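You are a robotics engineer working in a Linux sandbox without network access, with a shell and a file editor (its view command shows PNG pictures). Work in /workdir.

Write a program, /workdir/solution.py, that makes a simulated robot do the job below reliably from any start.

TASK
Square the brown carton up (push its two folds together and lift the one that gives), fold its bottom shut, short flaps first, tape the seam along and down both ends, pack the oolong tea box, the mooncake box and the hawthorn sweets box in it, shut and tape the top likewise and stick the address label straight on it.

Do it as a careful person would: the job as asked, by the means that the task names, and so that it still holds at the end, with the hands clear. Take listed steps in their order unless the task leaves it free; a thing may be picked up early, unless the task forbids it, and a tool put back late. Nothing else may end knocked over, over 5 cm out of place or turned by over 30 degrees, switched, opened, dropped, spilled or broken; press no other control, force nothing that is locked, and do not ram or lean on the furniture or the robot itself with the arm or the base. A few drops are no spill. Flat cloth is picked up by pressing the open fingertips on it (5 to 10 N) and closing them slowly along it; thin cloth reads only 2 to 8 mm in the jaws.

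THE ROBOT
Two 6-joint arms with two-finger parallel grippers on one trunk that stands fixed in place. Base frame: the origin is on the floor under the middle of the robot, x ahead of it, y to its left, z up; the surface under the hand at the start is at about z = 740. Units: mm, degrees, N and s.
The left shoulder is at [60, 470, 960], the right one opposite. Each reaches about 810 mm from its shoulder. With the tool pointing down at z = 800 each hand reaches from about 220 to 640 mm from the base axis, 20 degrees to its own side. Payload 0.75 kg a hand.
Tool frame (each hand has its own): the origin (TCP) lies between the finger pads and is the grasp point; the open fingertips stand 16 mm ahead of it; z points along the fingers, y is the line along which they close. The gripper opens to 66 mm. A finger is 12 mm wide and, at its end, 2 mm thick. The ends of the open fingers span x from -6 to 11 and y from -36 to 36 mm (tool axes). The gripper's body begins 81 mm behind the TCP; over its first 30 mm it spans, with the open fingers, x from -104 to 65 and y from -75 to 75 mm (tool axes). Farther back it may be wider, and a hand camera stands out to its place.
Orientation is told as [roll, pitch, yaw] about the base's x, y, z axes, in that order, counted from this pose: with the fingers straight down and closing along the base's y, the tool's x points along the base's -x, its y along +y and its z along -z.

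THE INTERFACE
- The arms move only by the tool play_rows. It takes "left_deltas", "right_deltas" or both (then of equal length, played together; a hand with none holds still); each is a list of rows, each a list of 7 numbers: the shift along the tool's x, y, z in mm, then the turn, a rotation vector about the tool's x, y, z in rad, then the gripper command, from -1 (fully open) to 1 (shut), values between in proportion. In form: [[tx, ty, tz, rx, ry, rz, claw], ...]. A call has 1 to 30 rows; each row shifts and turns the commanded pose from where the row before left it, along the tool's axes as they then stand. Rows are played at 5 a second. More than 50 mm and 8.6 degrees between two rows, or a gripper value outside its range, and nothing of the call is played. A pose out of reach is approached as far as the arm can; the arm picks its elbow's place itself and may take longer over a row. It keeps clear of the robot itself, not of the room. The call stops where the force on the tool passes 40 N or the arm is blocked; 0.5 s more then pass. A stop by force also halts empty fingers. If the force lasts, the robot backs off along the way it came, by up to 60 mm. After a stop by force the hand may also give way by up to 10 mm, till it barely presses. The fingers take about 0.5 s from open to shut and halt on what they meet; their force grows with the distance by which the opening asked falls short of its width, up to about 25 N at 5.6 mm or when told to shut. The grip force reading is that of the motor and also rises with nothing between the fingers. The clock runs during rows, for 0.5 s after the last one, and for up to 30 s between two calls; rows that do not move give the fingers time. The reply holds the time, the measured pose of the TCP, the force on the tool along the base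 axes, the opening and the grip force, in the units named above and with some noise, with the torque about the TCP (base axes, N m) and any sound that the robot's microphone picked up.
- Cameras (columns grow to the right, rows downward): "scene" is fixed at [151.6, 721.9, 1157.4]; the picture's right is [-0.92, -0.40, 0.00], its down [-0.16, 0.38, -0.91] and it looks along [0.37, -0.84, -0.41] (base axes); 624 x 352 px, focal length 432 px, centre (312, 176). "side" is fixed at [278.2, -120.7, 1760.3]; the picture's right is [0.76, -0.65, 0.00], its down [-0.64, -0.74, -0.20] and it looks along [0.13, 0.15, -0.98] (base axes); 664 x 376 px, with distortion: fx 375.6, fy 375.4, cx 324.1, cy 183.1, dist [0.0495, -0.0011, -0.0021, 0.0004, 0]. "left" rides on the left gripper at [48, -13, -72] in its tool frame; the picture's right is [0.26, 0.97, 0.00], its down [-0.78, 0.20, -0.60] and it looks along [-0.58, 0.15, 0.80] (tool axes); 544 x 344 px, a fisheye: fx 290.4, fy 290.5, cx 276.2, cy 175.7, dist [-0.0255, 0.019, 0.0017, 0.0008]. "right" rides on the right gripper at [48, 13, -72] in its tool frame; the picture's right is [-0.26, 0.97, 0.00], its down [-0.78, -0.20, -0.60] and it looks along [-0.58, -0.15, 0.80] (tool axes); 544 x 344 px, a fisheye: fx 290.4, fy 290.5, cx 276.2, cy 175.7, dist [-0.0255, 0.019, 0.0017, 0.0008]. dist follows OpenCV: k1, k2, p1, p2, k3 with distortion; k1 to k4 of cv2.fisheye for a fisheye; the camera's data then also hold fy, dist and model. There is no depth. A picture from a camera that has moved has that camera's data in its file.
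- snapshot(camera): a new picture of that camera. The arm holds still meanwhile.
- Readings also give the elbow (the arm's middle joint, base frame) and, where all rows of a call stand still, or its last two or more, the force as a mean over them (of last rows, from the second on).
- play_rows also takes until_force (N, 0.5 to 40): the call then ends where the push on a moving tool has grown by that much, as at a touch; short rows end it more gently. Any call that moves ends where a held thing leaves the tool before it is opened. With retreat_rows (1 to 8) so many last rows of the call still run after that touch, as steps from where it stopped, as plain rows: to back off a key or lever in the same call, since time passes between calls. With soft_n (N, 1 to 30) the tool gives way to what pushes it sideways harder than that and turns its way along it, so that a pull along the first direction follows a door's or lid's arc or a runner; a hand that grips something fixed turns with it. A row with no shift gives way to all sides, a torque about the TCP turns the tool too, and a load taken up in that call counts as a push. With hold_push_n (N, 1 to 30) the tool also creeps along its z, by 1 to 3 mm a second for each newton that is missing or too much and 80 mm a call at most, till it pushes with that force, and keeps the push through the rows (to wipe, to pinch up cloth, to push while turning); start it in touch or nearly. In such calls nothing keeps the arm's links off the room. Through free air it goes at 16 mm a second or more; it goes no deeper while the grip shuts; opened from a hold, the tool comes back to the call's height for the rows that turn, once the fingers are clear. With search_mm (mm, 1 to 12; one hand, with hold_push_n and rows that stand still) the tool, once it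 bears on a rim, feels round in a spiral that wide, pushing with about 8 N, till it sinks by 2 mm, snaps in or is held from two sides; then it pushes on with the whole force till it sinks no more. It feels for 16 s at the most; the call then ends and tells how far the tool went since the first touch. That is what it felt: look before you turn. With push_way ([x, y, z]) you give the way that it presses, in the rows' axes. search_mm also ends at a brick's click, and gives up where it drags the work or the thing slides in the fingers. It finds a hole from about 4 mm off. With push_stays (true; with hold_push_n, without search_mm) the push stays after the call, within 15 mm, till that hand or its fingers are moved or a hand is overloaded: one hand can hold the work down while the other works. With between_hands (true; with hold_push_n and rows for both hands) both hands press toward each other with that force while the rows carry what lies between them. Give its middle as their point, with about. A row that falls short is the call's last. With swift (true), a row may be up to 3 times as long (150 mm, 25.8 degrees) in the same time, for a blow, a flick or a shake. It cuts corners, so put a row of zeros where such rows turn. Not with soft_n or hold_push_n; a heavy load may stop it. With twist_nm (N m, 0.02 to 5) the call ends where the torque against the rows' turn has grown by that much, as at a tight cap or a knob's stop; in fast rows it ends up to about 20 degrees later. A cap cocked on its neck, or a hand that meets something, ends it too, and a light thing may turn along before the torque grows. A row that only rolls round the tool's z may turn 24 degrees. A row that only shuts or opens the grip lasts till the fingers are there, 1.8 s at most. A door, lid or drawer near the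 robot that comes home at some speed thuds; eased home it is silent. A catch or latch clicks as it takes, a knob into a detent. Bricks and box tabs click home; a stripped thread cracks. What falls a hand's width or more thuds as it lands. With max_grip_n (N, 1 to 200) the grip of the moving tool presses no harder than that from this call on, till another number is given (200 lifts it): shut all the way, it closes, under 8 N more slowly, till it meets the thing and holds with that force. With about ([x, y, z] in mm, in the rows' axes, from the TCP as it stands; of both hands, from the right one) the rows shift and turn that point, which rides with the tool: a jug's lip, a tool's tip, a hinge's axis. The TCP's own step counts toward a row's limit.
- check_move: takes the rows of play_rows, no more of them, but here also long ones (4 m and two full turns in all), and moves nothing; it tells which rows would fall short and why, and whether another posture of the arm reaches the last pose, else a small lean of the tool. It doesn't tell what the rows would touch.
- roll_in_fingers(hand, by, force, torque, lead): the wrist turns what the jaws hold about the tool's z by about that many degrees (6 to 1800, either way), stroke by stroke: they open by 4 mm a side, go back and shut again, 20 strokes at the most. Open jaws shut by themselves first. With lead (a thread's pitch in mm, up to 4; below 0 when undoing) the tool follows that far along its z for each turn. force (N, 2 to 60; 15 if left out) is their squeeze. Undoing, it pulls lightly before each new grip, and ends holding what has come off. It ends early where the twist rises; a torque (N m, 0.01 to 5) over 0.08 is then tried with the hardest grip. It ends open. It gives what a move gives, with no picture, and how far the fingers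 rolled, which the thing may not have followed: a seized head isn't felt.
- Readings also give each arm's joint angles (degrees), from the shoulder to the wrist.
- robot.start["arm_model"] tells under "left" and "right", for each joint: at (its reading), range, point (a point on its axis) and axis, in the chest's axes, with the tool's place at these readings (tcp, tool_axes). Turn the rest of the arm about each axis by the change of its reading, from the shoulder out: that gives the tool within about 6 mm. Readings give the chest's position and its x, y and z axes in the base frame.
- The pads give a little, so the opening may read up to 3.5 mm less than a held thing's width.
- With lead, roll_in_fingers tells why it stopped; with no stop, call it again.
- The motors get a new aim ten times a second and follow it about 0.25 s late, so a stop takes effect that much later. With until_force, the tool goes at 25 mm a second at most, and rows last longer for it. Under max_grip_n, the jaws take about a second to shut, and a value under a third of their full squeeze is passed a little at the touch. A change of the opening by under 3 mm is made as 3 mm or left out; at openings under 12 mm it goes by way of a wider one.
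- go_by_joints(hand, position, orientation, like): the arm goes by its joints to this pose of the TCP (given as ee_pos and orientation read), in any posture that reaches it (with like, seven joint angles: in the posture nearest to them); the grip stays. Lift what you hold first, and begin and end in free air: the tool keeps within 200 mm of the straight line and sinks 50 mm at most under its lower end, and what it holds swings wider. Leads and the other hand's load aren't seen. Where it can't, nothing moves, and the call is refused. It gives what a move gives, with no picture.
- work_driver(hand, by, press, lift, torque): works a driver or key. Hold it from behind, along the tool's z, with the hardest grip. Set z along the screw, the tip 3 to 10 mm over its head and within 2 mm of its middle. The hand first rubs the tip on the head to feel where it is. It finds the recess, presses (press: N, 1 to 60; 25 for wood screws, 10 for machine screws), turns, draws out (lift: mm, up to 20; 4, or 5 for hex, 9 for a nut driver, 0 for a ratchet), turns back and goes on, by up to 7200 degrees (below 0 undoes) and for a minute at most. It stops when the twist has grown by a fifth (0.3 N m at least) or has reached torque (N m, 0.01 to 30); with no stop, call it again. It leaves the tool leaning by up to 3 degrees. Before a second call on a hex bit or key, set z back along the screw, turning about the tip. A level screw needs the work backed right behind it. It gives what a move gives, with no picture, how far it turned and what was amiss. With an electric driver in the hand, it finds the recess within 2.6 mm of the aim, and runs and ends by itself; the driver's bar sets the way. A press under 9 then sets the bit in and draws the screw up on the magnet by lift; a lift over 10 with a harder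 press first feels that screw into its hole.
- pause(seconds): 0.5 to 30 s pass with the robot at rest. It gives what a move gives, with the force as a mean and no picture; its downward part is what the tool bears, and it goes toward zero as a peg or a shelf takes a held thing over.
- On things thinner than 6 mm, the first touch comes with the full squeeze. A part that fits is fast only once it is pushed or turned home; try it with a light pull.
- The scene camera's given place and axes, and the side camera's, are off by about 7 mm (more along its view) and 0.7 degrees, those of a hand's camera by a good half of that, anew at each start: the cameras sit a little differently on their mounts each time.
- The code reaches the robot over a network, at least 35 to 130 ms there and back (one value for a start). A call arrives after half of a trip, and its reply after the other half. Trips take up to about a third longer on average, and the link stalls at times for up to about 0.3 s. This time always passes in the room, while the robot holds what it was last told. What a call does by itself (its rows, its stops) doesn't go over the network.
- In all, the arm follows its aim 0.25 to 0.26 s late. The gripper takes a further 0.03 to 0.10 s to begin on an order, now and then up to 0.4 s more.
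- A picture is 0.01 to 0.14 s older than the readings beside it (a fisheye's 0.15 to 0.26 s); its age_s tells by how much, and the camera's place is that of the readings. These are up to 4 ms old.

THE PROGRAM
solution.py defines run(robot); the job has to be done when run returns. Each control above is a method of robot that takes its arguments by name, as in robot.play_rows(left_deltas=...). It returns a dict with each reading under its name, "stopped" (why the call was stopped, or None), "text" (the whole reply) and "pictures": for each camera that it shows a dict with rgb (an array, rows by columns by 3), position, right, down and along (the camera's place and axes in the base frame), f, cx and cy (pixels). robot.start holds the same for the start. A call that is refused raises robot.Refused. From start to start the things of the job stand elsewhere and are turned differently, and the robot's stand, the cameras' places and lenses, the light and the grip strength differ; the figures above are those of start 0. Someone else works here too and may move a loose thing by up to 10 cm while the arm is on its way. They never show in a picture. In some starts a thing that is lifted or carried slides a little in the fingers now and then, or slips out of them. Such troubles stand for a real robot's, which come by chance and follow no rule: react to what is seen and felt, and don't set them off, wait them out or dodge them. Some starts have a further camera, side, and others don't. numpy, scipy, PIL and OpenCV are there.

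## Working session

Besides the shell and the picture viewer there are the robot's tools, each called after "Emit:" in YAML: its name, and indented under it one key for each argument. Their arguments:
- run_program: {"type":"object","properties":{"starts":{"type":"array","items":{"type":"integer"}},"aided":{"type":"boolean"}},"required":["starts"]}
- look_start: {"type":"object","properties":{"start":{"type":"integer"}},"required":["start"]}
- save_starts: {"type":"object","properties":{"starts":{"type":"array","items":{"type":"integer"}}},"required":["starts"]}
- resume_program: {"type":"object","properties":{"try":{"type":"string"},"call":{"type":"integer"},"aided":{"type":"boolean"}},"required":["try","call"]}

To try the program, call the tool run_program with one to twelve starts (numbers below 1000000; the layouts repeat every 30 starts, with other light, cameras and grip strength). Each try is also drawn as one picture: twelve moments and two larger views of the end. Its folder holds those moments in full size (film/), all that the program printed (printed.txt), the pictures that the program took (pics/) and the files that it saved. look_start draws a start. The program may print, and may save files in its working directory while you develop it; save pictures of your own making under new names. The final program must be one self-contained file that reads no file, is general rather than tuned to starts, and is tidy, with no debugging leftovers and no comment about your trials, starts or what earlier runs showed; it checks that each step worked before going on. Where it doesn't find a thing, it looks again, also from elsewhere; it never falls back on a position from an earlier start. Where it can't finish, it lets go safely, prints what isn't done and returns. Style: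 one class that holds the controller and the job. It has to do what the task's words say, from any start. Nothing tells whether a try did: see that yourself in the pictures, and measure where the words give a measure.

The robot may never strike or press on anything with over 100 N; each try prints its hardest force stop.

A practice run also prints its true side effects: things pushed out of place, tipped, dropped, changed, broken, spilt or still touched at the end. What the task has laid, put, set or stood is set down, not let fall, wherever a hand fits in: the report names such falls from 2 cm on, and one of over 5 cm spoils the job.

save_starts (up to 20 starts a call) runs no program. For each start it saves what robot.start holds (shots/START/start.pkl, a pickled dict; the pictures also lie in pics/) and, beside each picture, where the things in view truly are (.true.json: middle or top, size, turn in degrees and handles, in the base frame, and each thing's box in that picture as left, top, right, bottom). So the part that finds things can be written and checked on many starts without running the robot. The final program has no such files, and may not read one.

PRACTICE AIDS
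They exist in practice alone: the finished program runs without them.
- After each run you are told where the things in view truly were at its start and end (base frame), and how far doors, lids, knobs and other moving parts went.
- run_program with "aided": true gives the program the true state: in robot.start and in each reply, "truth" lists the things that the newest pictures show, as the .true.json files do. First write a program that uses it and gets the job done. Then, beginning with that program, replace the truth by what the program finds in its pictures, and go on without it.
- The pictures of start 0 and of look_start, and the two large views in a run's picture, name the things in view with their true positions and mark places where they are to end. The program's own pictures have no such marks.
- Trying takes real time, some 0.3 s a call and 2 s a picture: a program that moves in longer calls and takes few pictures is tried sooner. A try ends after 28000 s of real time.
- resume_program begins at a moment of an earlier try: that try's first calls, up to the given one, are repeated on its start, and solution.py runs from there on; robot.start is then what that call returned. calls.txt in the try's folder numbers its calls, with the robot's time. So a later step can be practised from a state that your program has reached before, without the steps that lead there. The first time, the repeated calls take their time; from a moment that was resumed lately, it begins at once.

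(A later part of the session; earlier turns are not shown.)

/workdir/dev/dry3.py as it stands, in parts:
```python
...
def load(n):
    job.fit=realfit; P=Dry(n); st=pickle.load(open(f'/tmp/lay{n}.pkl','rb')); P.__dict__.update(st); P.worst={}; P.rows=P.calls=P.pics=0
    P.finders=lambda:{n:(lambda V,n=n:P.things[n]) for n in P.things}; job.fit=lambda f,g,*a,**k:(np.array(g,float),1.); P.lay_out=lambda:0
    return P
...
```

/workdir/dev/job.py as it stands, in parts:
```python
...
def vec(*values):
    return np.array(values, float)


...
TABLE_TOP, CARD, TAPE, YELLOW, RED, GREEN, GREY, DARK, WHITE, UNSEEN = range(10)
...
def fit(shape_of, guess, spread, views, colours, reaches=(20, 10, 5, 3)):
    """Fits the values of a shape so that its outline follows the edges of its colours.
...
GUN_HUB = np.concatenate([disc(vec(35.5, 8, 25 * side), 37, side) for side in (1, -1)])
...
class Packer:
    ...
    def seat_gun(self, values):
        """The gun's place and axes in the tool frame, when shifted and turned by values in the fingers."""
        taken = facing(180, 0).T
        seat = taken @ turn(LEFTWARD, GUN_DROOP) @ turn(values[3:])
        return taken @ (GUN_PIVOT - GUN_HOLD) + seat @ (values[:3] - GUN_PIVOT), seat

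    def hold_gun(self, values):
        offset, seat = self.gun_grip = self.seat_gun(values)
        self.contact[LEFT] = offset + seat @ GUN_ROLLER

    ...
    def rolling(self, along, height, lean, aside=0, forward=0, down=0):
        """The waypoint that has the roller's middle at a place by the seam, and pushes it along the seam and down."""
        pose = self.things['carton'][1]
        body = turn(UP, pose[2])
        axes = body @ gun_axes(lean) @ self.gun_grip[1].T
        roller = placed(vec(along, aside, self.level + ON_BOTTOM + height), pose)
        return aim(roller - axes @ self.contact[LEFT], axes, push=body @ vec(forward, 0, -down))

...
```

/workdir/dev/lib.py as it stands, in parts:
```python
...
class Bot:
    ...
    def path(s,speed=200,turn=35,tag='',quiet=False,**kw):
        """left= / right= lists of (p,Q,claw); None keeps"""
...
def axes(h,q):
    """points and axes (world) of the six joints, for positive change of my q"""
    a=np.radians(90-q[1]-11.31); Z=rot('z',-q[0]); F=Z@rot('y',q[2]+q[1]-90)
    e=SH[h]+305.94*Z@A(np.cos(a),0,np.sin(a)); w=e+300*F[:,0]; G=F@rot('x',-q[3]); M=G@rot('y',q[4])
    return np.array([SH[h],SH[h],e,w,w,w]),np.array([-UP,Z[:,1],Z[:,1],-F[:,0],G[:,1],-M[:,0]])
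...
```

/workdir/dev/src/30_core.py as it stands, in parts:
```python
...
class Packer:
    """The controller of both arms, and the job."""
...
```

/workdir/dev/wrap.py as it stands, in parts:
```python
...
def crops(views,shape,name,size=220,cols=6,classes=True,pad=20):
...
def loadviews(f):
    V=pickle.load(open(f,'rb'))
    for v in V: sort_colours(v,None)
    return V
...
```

View /workdir/v/a.png

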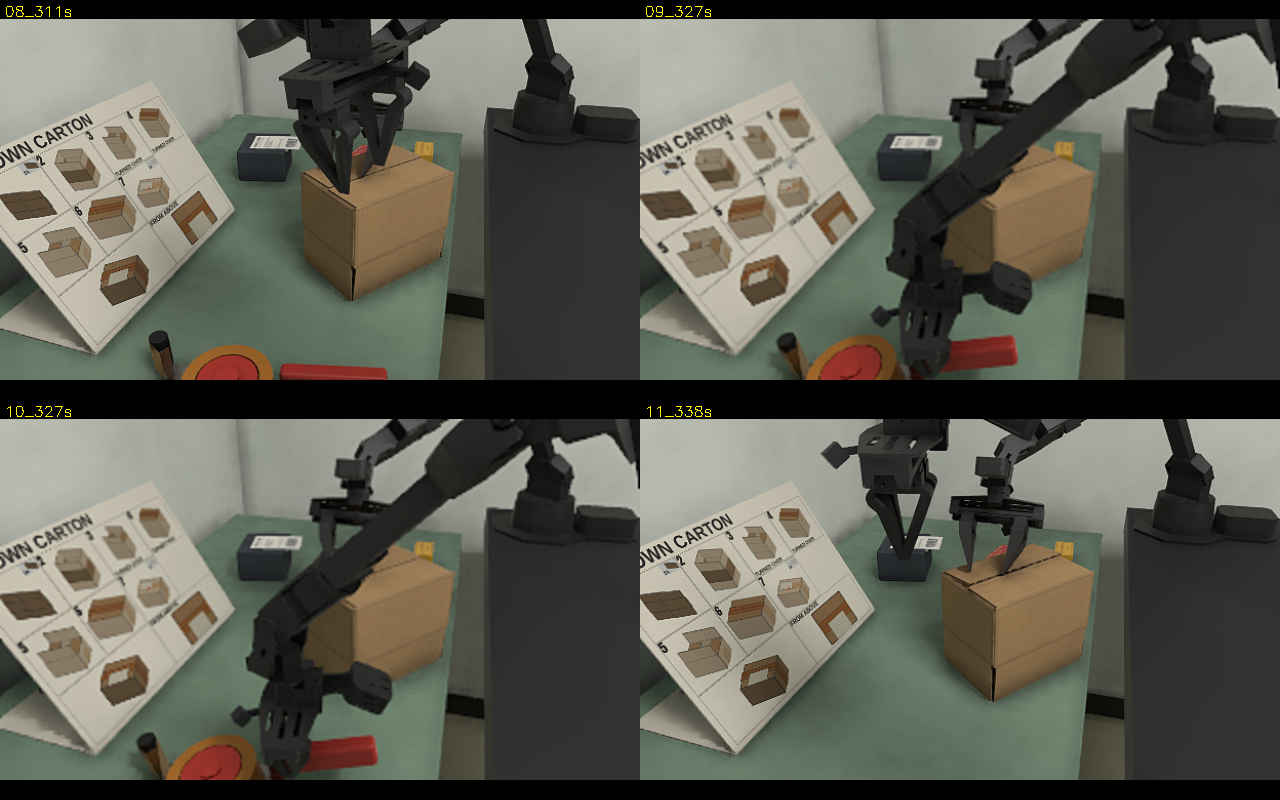

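```bash
cd /workdir; python3 - <<'E'
import sys,pickle
sys.path.insert(0,'dev')
from wrap import *
st=pickle.load(open('dev/st2/179867251341_190.pkl','rb'))
P=Packer.__new__(Packer); P.__dict__.update(st); P.hold_gun(np.zeros(6))
V=loadviews('runs/060_start7/views210.pkl')
w=P.rolling(38,45,0,169); place,axes=w['place'],w['axes']; print(place)
def sh(values,S=GUN_HUB):
    o,s=P.seat_gun(values); return place+(o+S@s.T)@axes.T
for W in ([V[0]],[V[1]],V):
    val,sup=fit(sh,np.zeros(6),(6,2,2,.5,5,.3),W,(RED,),(40,20,8,3)); print(val,sup,sh(val,vec(35.5,8,0)))
crops(V,sh(val),'v/a.png',size=300,cols=4,pad=40)
a=cv2.imread('v/a.png'); b=np.zeros((352,1200,3),np.uint8); b[:344,:544]=V[0]['rgb'][...,::-1]; b[:,560:560+624]=V[1]['rgb'][...,::-1]; cv2.imwrite('v/a.png',np.vstack([a,b]))
print(P.reading.keys())
E
```

```text
[ 248.7  124.4 1154.6]
[0. 0. 0. 0. 0. 0.] 0.0 [ 222.3  111.6 1066. ]
[ 3.9 -0.  -2.1 -2.3  1.7 -0. ] 0.8275862068965517 [ 226.4  107.6 1061.8]
[ 3.9 -0.  -2.1 -2.3  1.7 -0. ] 0.6666666666666666 [ 226.4  107.6 1061.8]
dict_keys(['stopped', 'text', 'clock', 'left_ee_pos', 'left_orientation', 'left_wrist_force', 'left_mean force', 'left_wrist_torque', 'left_width', 'left_gripper_force', 'left_joint angles', 'left_elbow', 'right_ee_pos', 'right_orientation', 'right_wrist_force', 'right_mean force', 'right_wrist_torque', 'right_width', 'right_gripper_force', 'right_joint angles', 'right_elbow', 'chest position', 'chest axes', 'truth'])
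```

View /workdir/v/a.png

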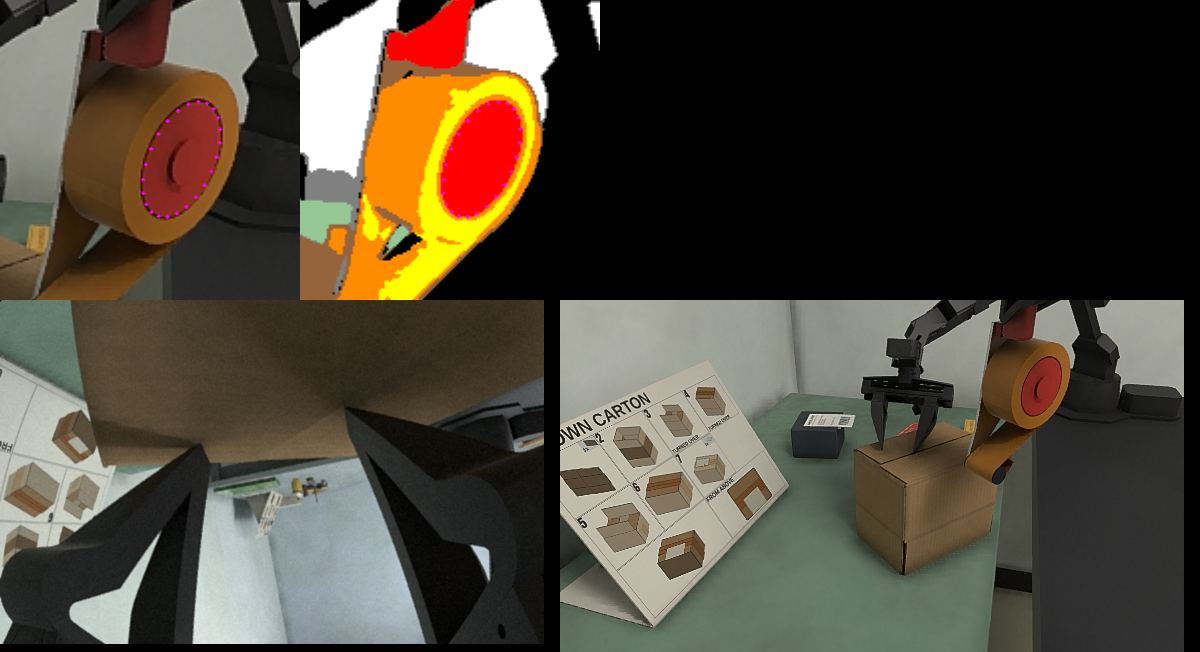

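```bash
cd /workdir; cat runs/042_start7/solution.py; echo ------; cat runs/043_start7/solution.py; echo -----; grep -v '^\s*$' runs/043_start7/printed.txt | cut -c1-220 | head -40; cat dev/dry3.py; sed -n 1,60p dev/dry2.py
```

```text
import sys; sys.path.insert(0,'/workdir/dev')
from lib import *
def run(robot):
    b=Bot(robot); L='left'; R='right'
    def Q(a,t): return rot('z',a)@rot('y',t)@frame(A(1,0,0),SG*UP)
    c=A(651,-282,815); u=hd(11); p=c-57*u+2*u
    C=A(372.5,71,915); d=hd(104)
    for SG in (): span(R,[(p-50*u+UP*100,Q(11,25)),(p,Q(11,15)),(p-90*u+UP*200,Q(11,15)),(C-55*d+UP*20,Q(104,20))],SG)
    SG=-1
    b.go(R,A(400,-200,1050),quiet=True)
    w=(p-50*u+UP*100,Q(11,25)); b.joints(R,*w,like=tolike(iknear(R,*w,A(-23,17,123,-25,-27,108)),R)); b.go(R,c=0.,quiet=True)
    b.go(R,p-45*u,Q(11,15),quiet=True); b.settle(R,p-45*u+UP*4,quiet=True); b.by(R,45*u,speed=50); b.settle(R,p+UP*4); b.snap(R,'t0',1.5)
    b.go(R,c=1.); b.pause(1); b.tell('label'); b.snap(R,'t1',1.5)
    b.by(R,-40*u+UP*8,speed=40); b.tell('label'); b.snap('scene','t2',1.5)
    b.by(R,-60*u+UP*20,speed=40); b.tell('label')
    b.by(R,UP*170); b.tell('label'); b.snap(R,'t3',1.5); b.snap('scene','t4',1.5)
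    b.go(R,C-55*d+UP*80,Q(104,20)); b.tell('label'); b.snap('scene','t5',1.5)
------
import sys; sys.path.insert(0,'/workdir/dev')
from lib import *
def run(robot):
    b=Bot(robot); L='left'; R='right'
    def Q(a,t): return rot('z',a)@rot('y',t)@frame(A(1,0,0),-UP)
    C=A(372.5,71,915); d=hd(104); n=hd(14); E=C+57*d-12*n
    for i,a in enumerate((45,35,25,15,5,0)):
        w=E+115*(-d*np.cos(np.radians(a))+UP*np.sin(np.radians(a)))
        b.go(R,w,Q(106,22),speed=40); b.tell('address')
        if i in (2,5): b.snap('scene',f't{i}',1.5)
    b.go(R,c=.6); b.pause(1); b.tell('address'); b.snap('scene','t6',1.5)
    b.by(R,-d*35+UP*5,speed=30); b.tell('address'); b.snap('scene','t7',1.5)
    b.by(R,UP*80,speed=60); b.tell('address'); b.snap('scene','t8',1.5)
    b.go(R,C+UP*60,Q(104,55),1.,speed=80,quiet=True);  b.go(R,C-UP*8,speed=40); b.pause(1); b.by(R,UP*80,speed=60); b.tell('address'); b.snap('scene','t9',1.5)
-----
#127   r 363 40 994 | -67 -0 -164 | lag -4 -4 -2 | F -4 -5 0 | w 0.3
      T address label [365.0, 87.0, 960.0] yaw=14.0 tilt=38 foot_top_z=[927.0, 993.0]
#128   r 368 32 983 | -67 1 -164 | lag -2 -0 2 | F 0 1 1 | w 0.3
      T address label [371.0, 78.0, 948.0] yaw=14.0 tilt=39 foot_top_z=[915.0, 982.0]
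#129   r 372 22 967 | -67 1 -164 | lag -0 0 3 | F 1 1 2 | w 0.3
      T address label [374.0, 73.0, 940.0] yaw=14.0 tilt=28 foot_top_z=[914.0, 966.0]
#131   r 372 15 948 | -67 1 -164 | lag -2 -1 3 | F 1 1 0 | w 0.3
      T address label [372.0, 69.0, 930.0] yaw=14.0 tilt=16 foot_top_z=[914.0, 947.0]
#132   r 373 12 932 | -68 1 -164 | lag -2 0 7 | F 0 -0 4 | w 0.3
      T address label [372.0, 67.0, 922.0] yaw=14.0 tilt=2 foot_top_z=[914.0, 930.0]
#133   r 375 13 931 | -69 1 -164 | lag -0 2 16 | F -2 -5 10 | w 0.3
      T address label [374.0, 68.0, 921.0] yaw=14.0 tilt=2 foot_top_z=[914.0, 929.0]
#135   r 375 14 933 | -69 0 -164 | lag -0 2 18 | F -2 -1 3 | w 12.5
      T address label [375.0, 67.0, 919.0] yaw=14.0 tilt=4 foot_top_z=[914.0, 924.0]
#138   r 382 -15 937 | -69 1 -164 | lag -1 7 17 | F 3 6 12 | w 10.9
      T address label [382.0, 38.0, 931.0] yaw=13.0 tilt=5 foot_top_z=[925.0, 936.0]
#140   r 381 -24 976 | -66 -2 -164 | lag -3 -2 -24 | F -0 1 -4 | w 13.4
      T address label [381.0, 29.0, 961.0] yaw=13.0 tilt=3 foot_top_z=[955.0, 966.0]
      !! ['stopped in row 9 (right hand): the force on the tool passed its limit at 42 N (the readings are from after the stop); the commanded pose is now the measured one']
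#143  STOP r 381 75 972 | -40 3 -168 | lag 0 0 0 | F -4 -5 -2 | w 3.5
#145   r 380 73 1055 | -40 3 -168 | lag -1 -2 3 | F -6 -9 -4 | w 2.9
      T address label [389.0, 122.0, 1028.0] yaw=9.0 tilt=26 foot_top_z=[997.0, 1060.0]
"""dry run of the later steps"""
import sys; sys.path.insert(0,'/workdir/dev')
from dry2 import *
def load(n):
    job.fit=realfit; P=Dry(n); st=pickle.load(open(f'/tmp/lay{n}.pkl','rb')); P.__dict__.update(st); P.worst={}; P.rows=P.calls=P.pics=0
    P.finders=lambda:{n:(lambda V,n=n:P.things[n]) for n in P.things}; job.fit=lambda f,g,*a,**k:(np.array(g,float),1.); P.lay_out=lambda:0
    return P
if __name__=='__main__':
  for n in map(int,sys.argv[1:]):
    P=load(n)
    for name,f in [('square',P.square),('stand',lambda:P.stand_up(ON_FLAPS)),('place',P.place_carton),('short',lambda:P.fold_short_flaps(20)),('look',lambda:P.find_standing((0,86,0,86))),('long',P.fold_long_flaps),('gun',P.take_gun),('tape',P.lay_tape),('return',P.return_gun),('look',lambda:P.find_standing(FOLDED)),('turn',P.turn_over),('place',P.place_carton),('spread',P.spread_flaps)]+([('pack',P.pack)] if hasattr(P,'pack') else [])+[('seal',P.seal)]+([('label',P.label)] if hasattr(P,'label') else []):
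        try: f()
        except RuntimeError as e: print('FAIL',name,e,[x.lineno for x in traceback.extract_tb(sys.exc_info()[2])][1:-2]); break
        if len(sys.argv)==2 or any(v[0]<{'arms':20,'joint':3,'q6':7,'room':8}[k] for k,v in P.worst.items()): report(P,'%d %s'%(n,name))
        P.worst={}
"""kinematic dry run of the real program on saved start pictures: python3 dev/dry2.py first_step last_step starts..."""
import sys,pickle,copy; sys.path.insert(0,'/workdir/dev')
from wrap import *
def arm(h,q,w=40):
    e,wr,_,_,Q=links(h,q); p=wr+200*Q[:,2]; t=np.linspace(0,1,9)[:,None]
    P=hand_points(w); mid=np.concatenate([corners((0,),(-50,0,50),(-97,)),corners((-92,),(0,),(-130,)),corners((0,),(0,),(-30,-60,-130,-170,-210))])
    X=np.concatenate([p+P@Q.T,p+mid@Q.T,e+(wr-e)*t,SHOULDER[h]+(e-SHOULDER[h])*t]); return X,np.r_[np.zeros(len(P)),22,22,22,28,15,25,35,35,38,np.full(18,38)]
class Dry(Packer):
    dry=True
    def __init__(s,n):
        st=pickle.load(open(f'/workdir/shots/{n}/start.pkl','rb')); s.rows=0; s.calls=0; s.pics=0; s.worst={}; s.n=n
        class R:
            start=st; Refused=KeyError; n=0; truth={}
            def snapshot(r,camera): return dict(pictures=st['pictures'])
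            def play_rows(r,**k):
                s.calls+=1; rows=next(v for a,v in k.items() if 'deltas' in a); s.rows+=len(rows)+3
                for a,v in k.items():
                    if 'deltas' in a:
                        v=np.array(v); assert norm(v[:,:3]).max()<50 and np.degrees(norm(v[:,3:6]).max())<8.6,(norm(v[:,:3]).max(),np.degrees(norm(v[:,3:6]).max()))
                s.check(); return dict(st,stopped=None,text='heard: rip snap')
            def go_by_joints(r,**k):
                h=k['hand']; s.track[h]=[dict(s.goal[h],**aim(*forward(h,q)),q=q) for q in np.linspace(s.goal[h]['q'],np.delete(k['like'],2)*JOINT_SENSE[h],12)]; w=s.worst.get('q6',(99,'','')); s.check(); s.worst['q6']=w
                s.calls+=1; s.rows+=10; return dict(st,stopped=None,text='')
            def pause(r,seconds): s.rows+=5*seconds; return dict(st,stopped=None,text='')
        s.ready=False; s.track={h:[] for h in HANDS}; super().__init__(R()); s.V=Packer.look(s,*HANDS,*s.fixed_cameras); s.ready=True; s.step=''
    def joints(s,h): return s.goal[h]['q'] if s.ready else super().joints(h)
    def row_to(s,h,g): s.track[h].append(g); return super().row_to(h,g)
    def note(s,k,v,info=''):
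        if v<s.worst.get(k,(1e9,))[0]: s.worst[k]=(v,s.step,info)
    def check(s):
        fn=[f.name for f in traceback.extract_stack() if f.filename.endswith('job.py') and f.name not in('move','go')][-2:]; s.step='.'.join(fn)
        rel=None if s.furniture is None else s.relief('carton',*BOXES,*(['gun'] if 'gun' in s.step or 'tape' in s.step else []),*(['feeder'] if 'label' in s.step else []))
        for i in range(max(map(len,s.track.values()))):
            G={h:s.track[h][i] if s.track[h] else s.goal[h] for h in HANDS}; B={h:arm(h,G[h]['q'],33*(1-G[h]['claw'])) for h in HANDS}
            if getattr(s,'gun_grip',None) is not None:
                p,Q=s.gun_grip; X=np.concatenate([corners(np.linspace(-150,-30,5),(-19,),(0,)),corners((35,),(8,),(0,))+33*np.array([heading(a) for a in range(0,360,45)]),corners((100,140),(-45,),(0,))])
                B[LEFT]=(np.vstack([B[LEFT][0],G[LEFT]['place']+(p+X@Q.T)@G[LEFT]['axes'].T]),np.r_[B[LEFT][1],np.full(5,18),np.full(10,28)])
            D=norm(B[LEFT][0][:,None]-B[RIGHT][0])-B[LEFT][1][:,None]-B[RIGHT][1]; s.note('arms',D.min(),tuple(map(int,np.unravel_index(D.argmin(),D.shape))))
            for h in HANDS:
                if not s.track[h]: continue
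                s.note('joint',joint_margin(G[h]['q']),(h[0],G[h]['q'].round())); s.note('q6',abs(G[h]['q'][4]),h[0])
                if rel is not None:
                    X,r=B[h]; H=lookup(rel,cells(X),0); c=np.where((H>0)|(np.arange(len(X))>19),X[:,2]-r-TABLE-H,99); s.note('room',c.min(),(h[0],int(c.argmin()),X[c.argmin()].round()))
        s.track={h:[] for h in HANDS}
    def calibrate(s):
        from pnp import truepose
        from lay import truth
        T=truth(s.n); fl=s.find_flat(s.V); gun=T.get('red tape gun')
        if gun: g=vec(*gun['centre'][:2],gun['yaw'])
        else: g=search([(GUN_HANDLE, share(s.V, 44, (RED,))), (GUN_HUB, share(s.V, 54, (RED,))),(GUN_ROLL, share(s.V, 50, (RED, TAPE, YELLOW)))],range(0,360,6),PLAN[...,1]>200)[0]
        L=T['address label']; s.things={'carton':fl,'gun':(GUN_BULK,g),'feeder':(np.concatenate([LABEL,FEEDER]),vec(*L['centre'][:2],wrap(L['yaw']+90,180))),**{n:(box_shape(BOXES[n][1]),vec(*T[n]['centre'][:2],T[n]['yaw'])) for n in BOXES}}
        s.finders=lambda:{n:(lambda V,n=n:s.things[n]) for n in s.things}; s.find_flat=lambda V:s.things['carton']; job.fit=lambda f,g,*a,**k:(np.array(g,float),1.)
        s.adjust=lambda *a:True; super().calibrate(); return s.V
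    def look(s,*c): s.pics+=len(c) or 4; return s.V
    def holds(s,*a): return True
    def draw_box(s,n):
        d=s.drag; T={}; s.drag=lambda t,f:(T.update(t),d(t,f)); super().draw_box(n); del s.drag; t=list(T.values())[0]; s.things[n][1][:2]+=(t[1]-t[0])[:2]; s.moves.append('draw')
    def slide(s,path): super().slide(path); s.things['carton']=(FLAT,path[-1]); s.paths.append(path)
    def shift_box(s,n,z): b=s.things[n][1]; super().shift_box(n,z); s.moves.append(n[:3])
realfit=job.fit
```

```bash
cd /workdir; ls v | head -50; python3 - <<'E'
import sys,pickle,glob
sys.path.insert(0,'dev')
from wrap import *
im=cv2.imread('runs/058_start7/film/05_303s.png'); a=cv2.resize(im[90:390,0:250],None,fx=3,fy=3,interpolation=cv2.INTER_LANCZOS4)
b=cv2.imread('runs/058_start7/pics/222_left.png'); b=cv2.resize(b[35:195,340:510][::-1,::-1],None,fx=3,fy=3,interpolation=cv2.INTER_LANCZOS4)
W=np.zeros((900,1280,3),np.uint8); W[:,:750]=a; W[:480,760:1270]=b; cv2.imwrite('v/a.png',W)
E
```

```text
a.png
all_scene0.png
all_scene1.png
all_side0.png
all_side1.png
b.png
b0.png
b1.png
b2.png
c-20.png
c-40.png
c0.png
m.png
s0_left.png
s0_right.png
s0_scene.png
s0_side.png
```

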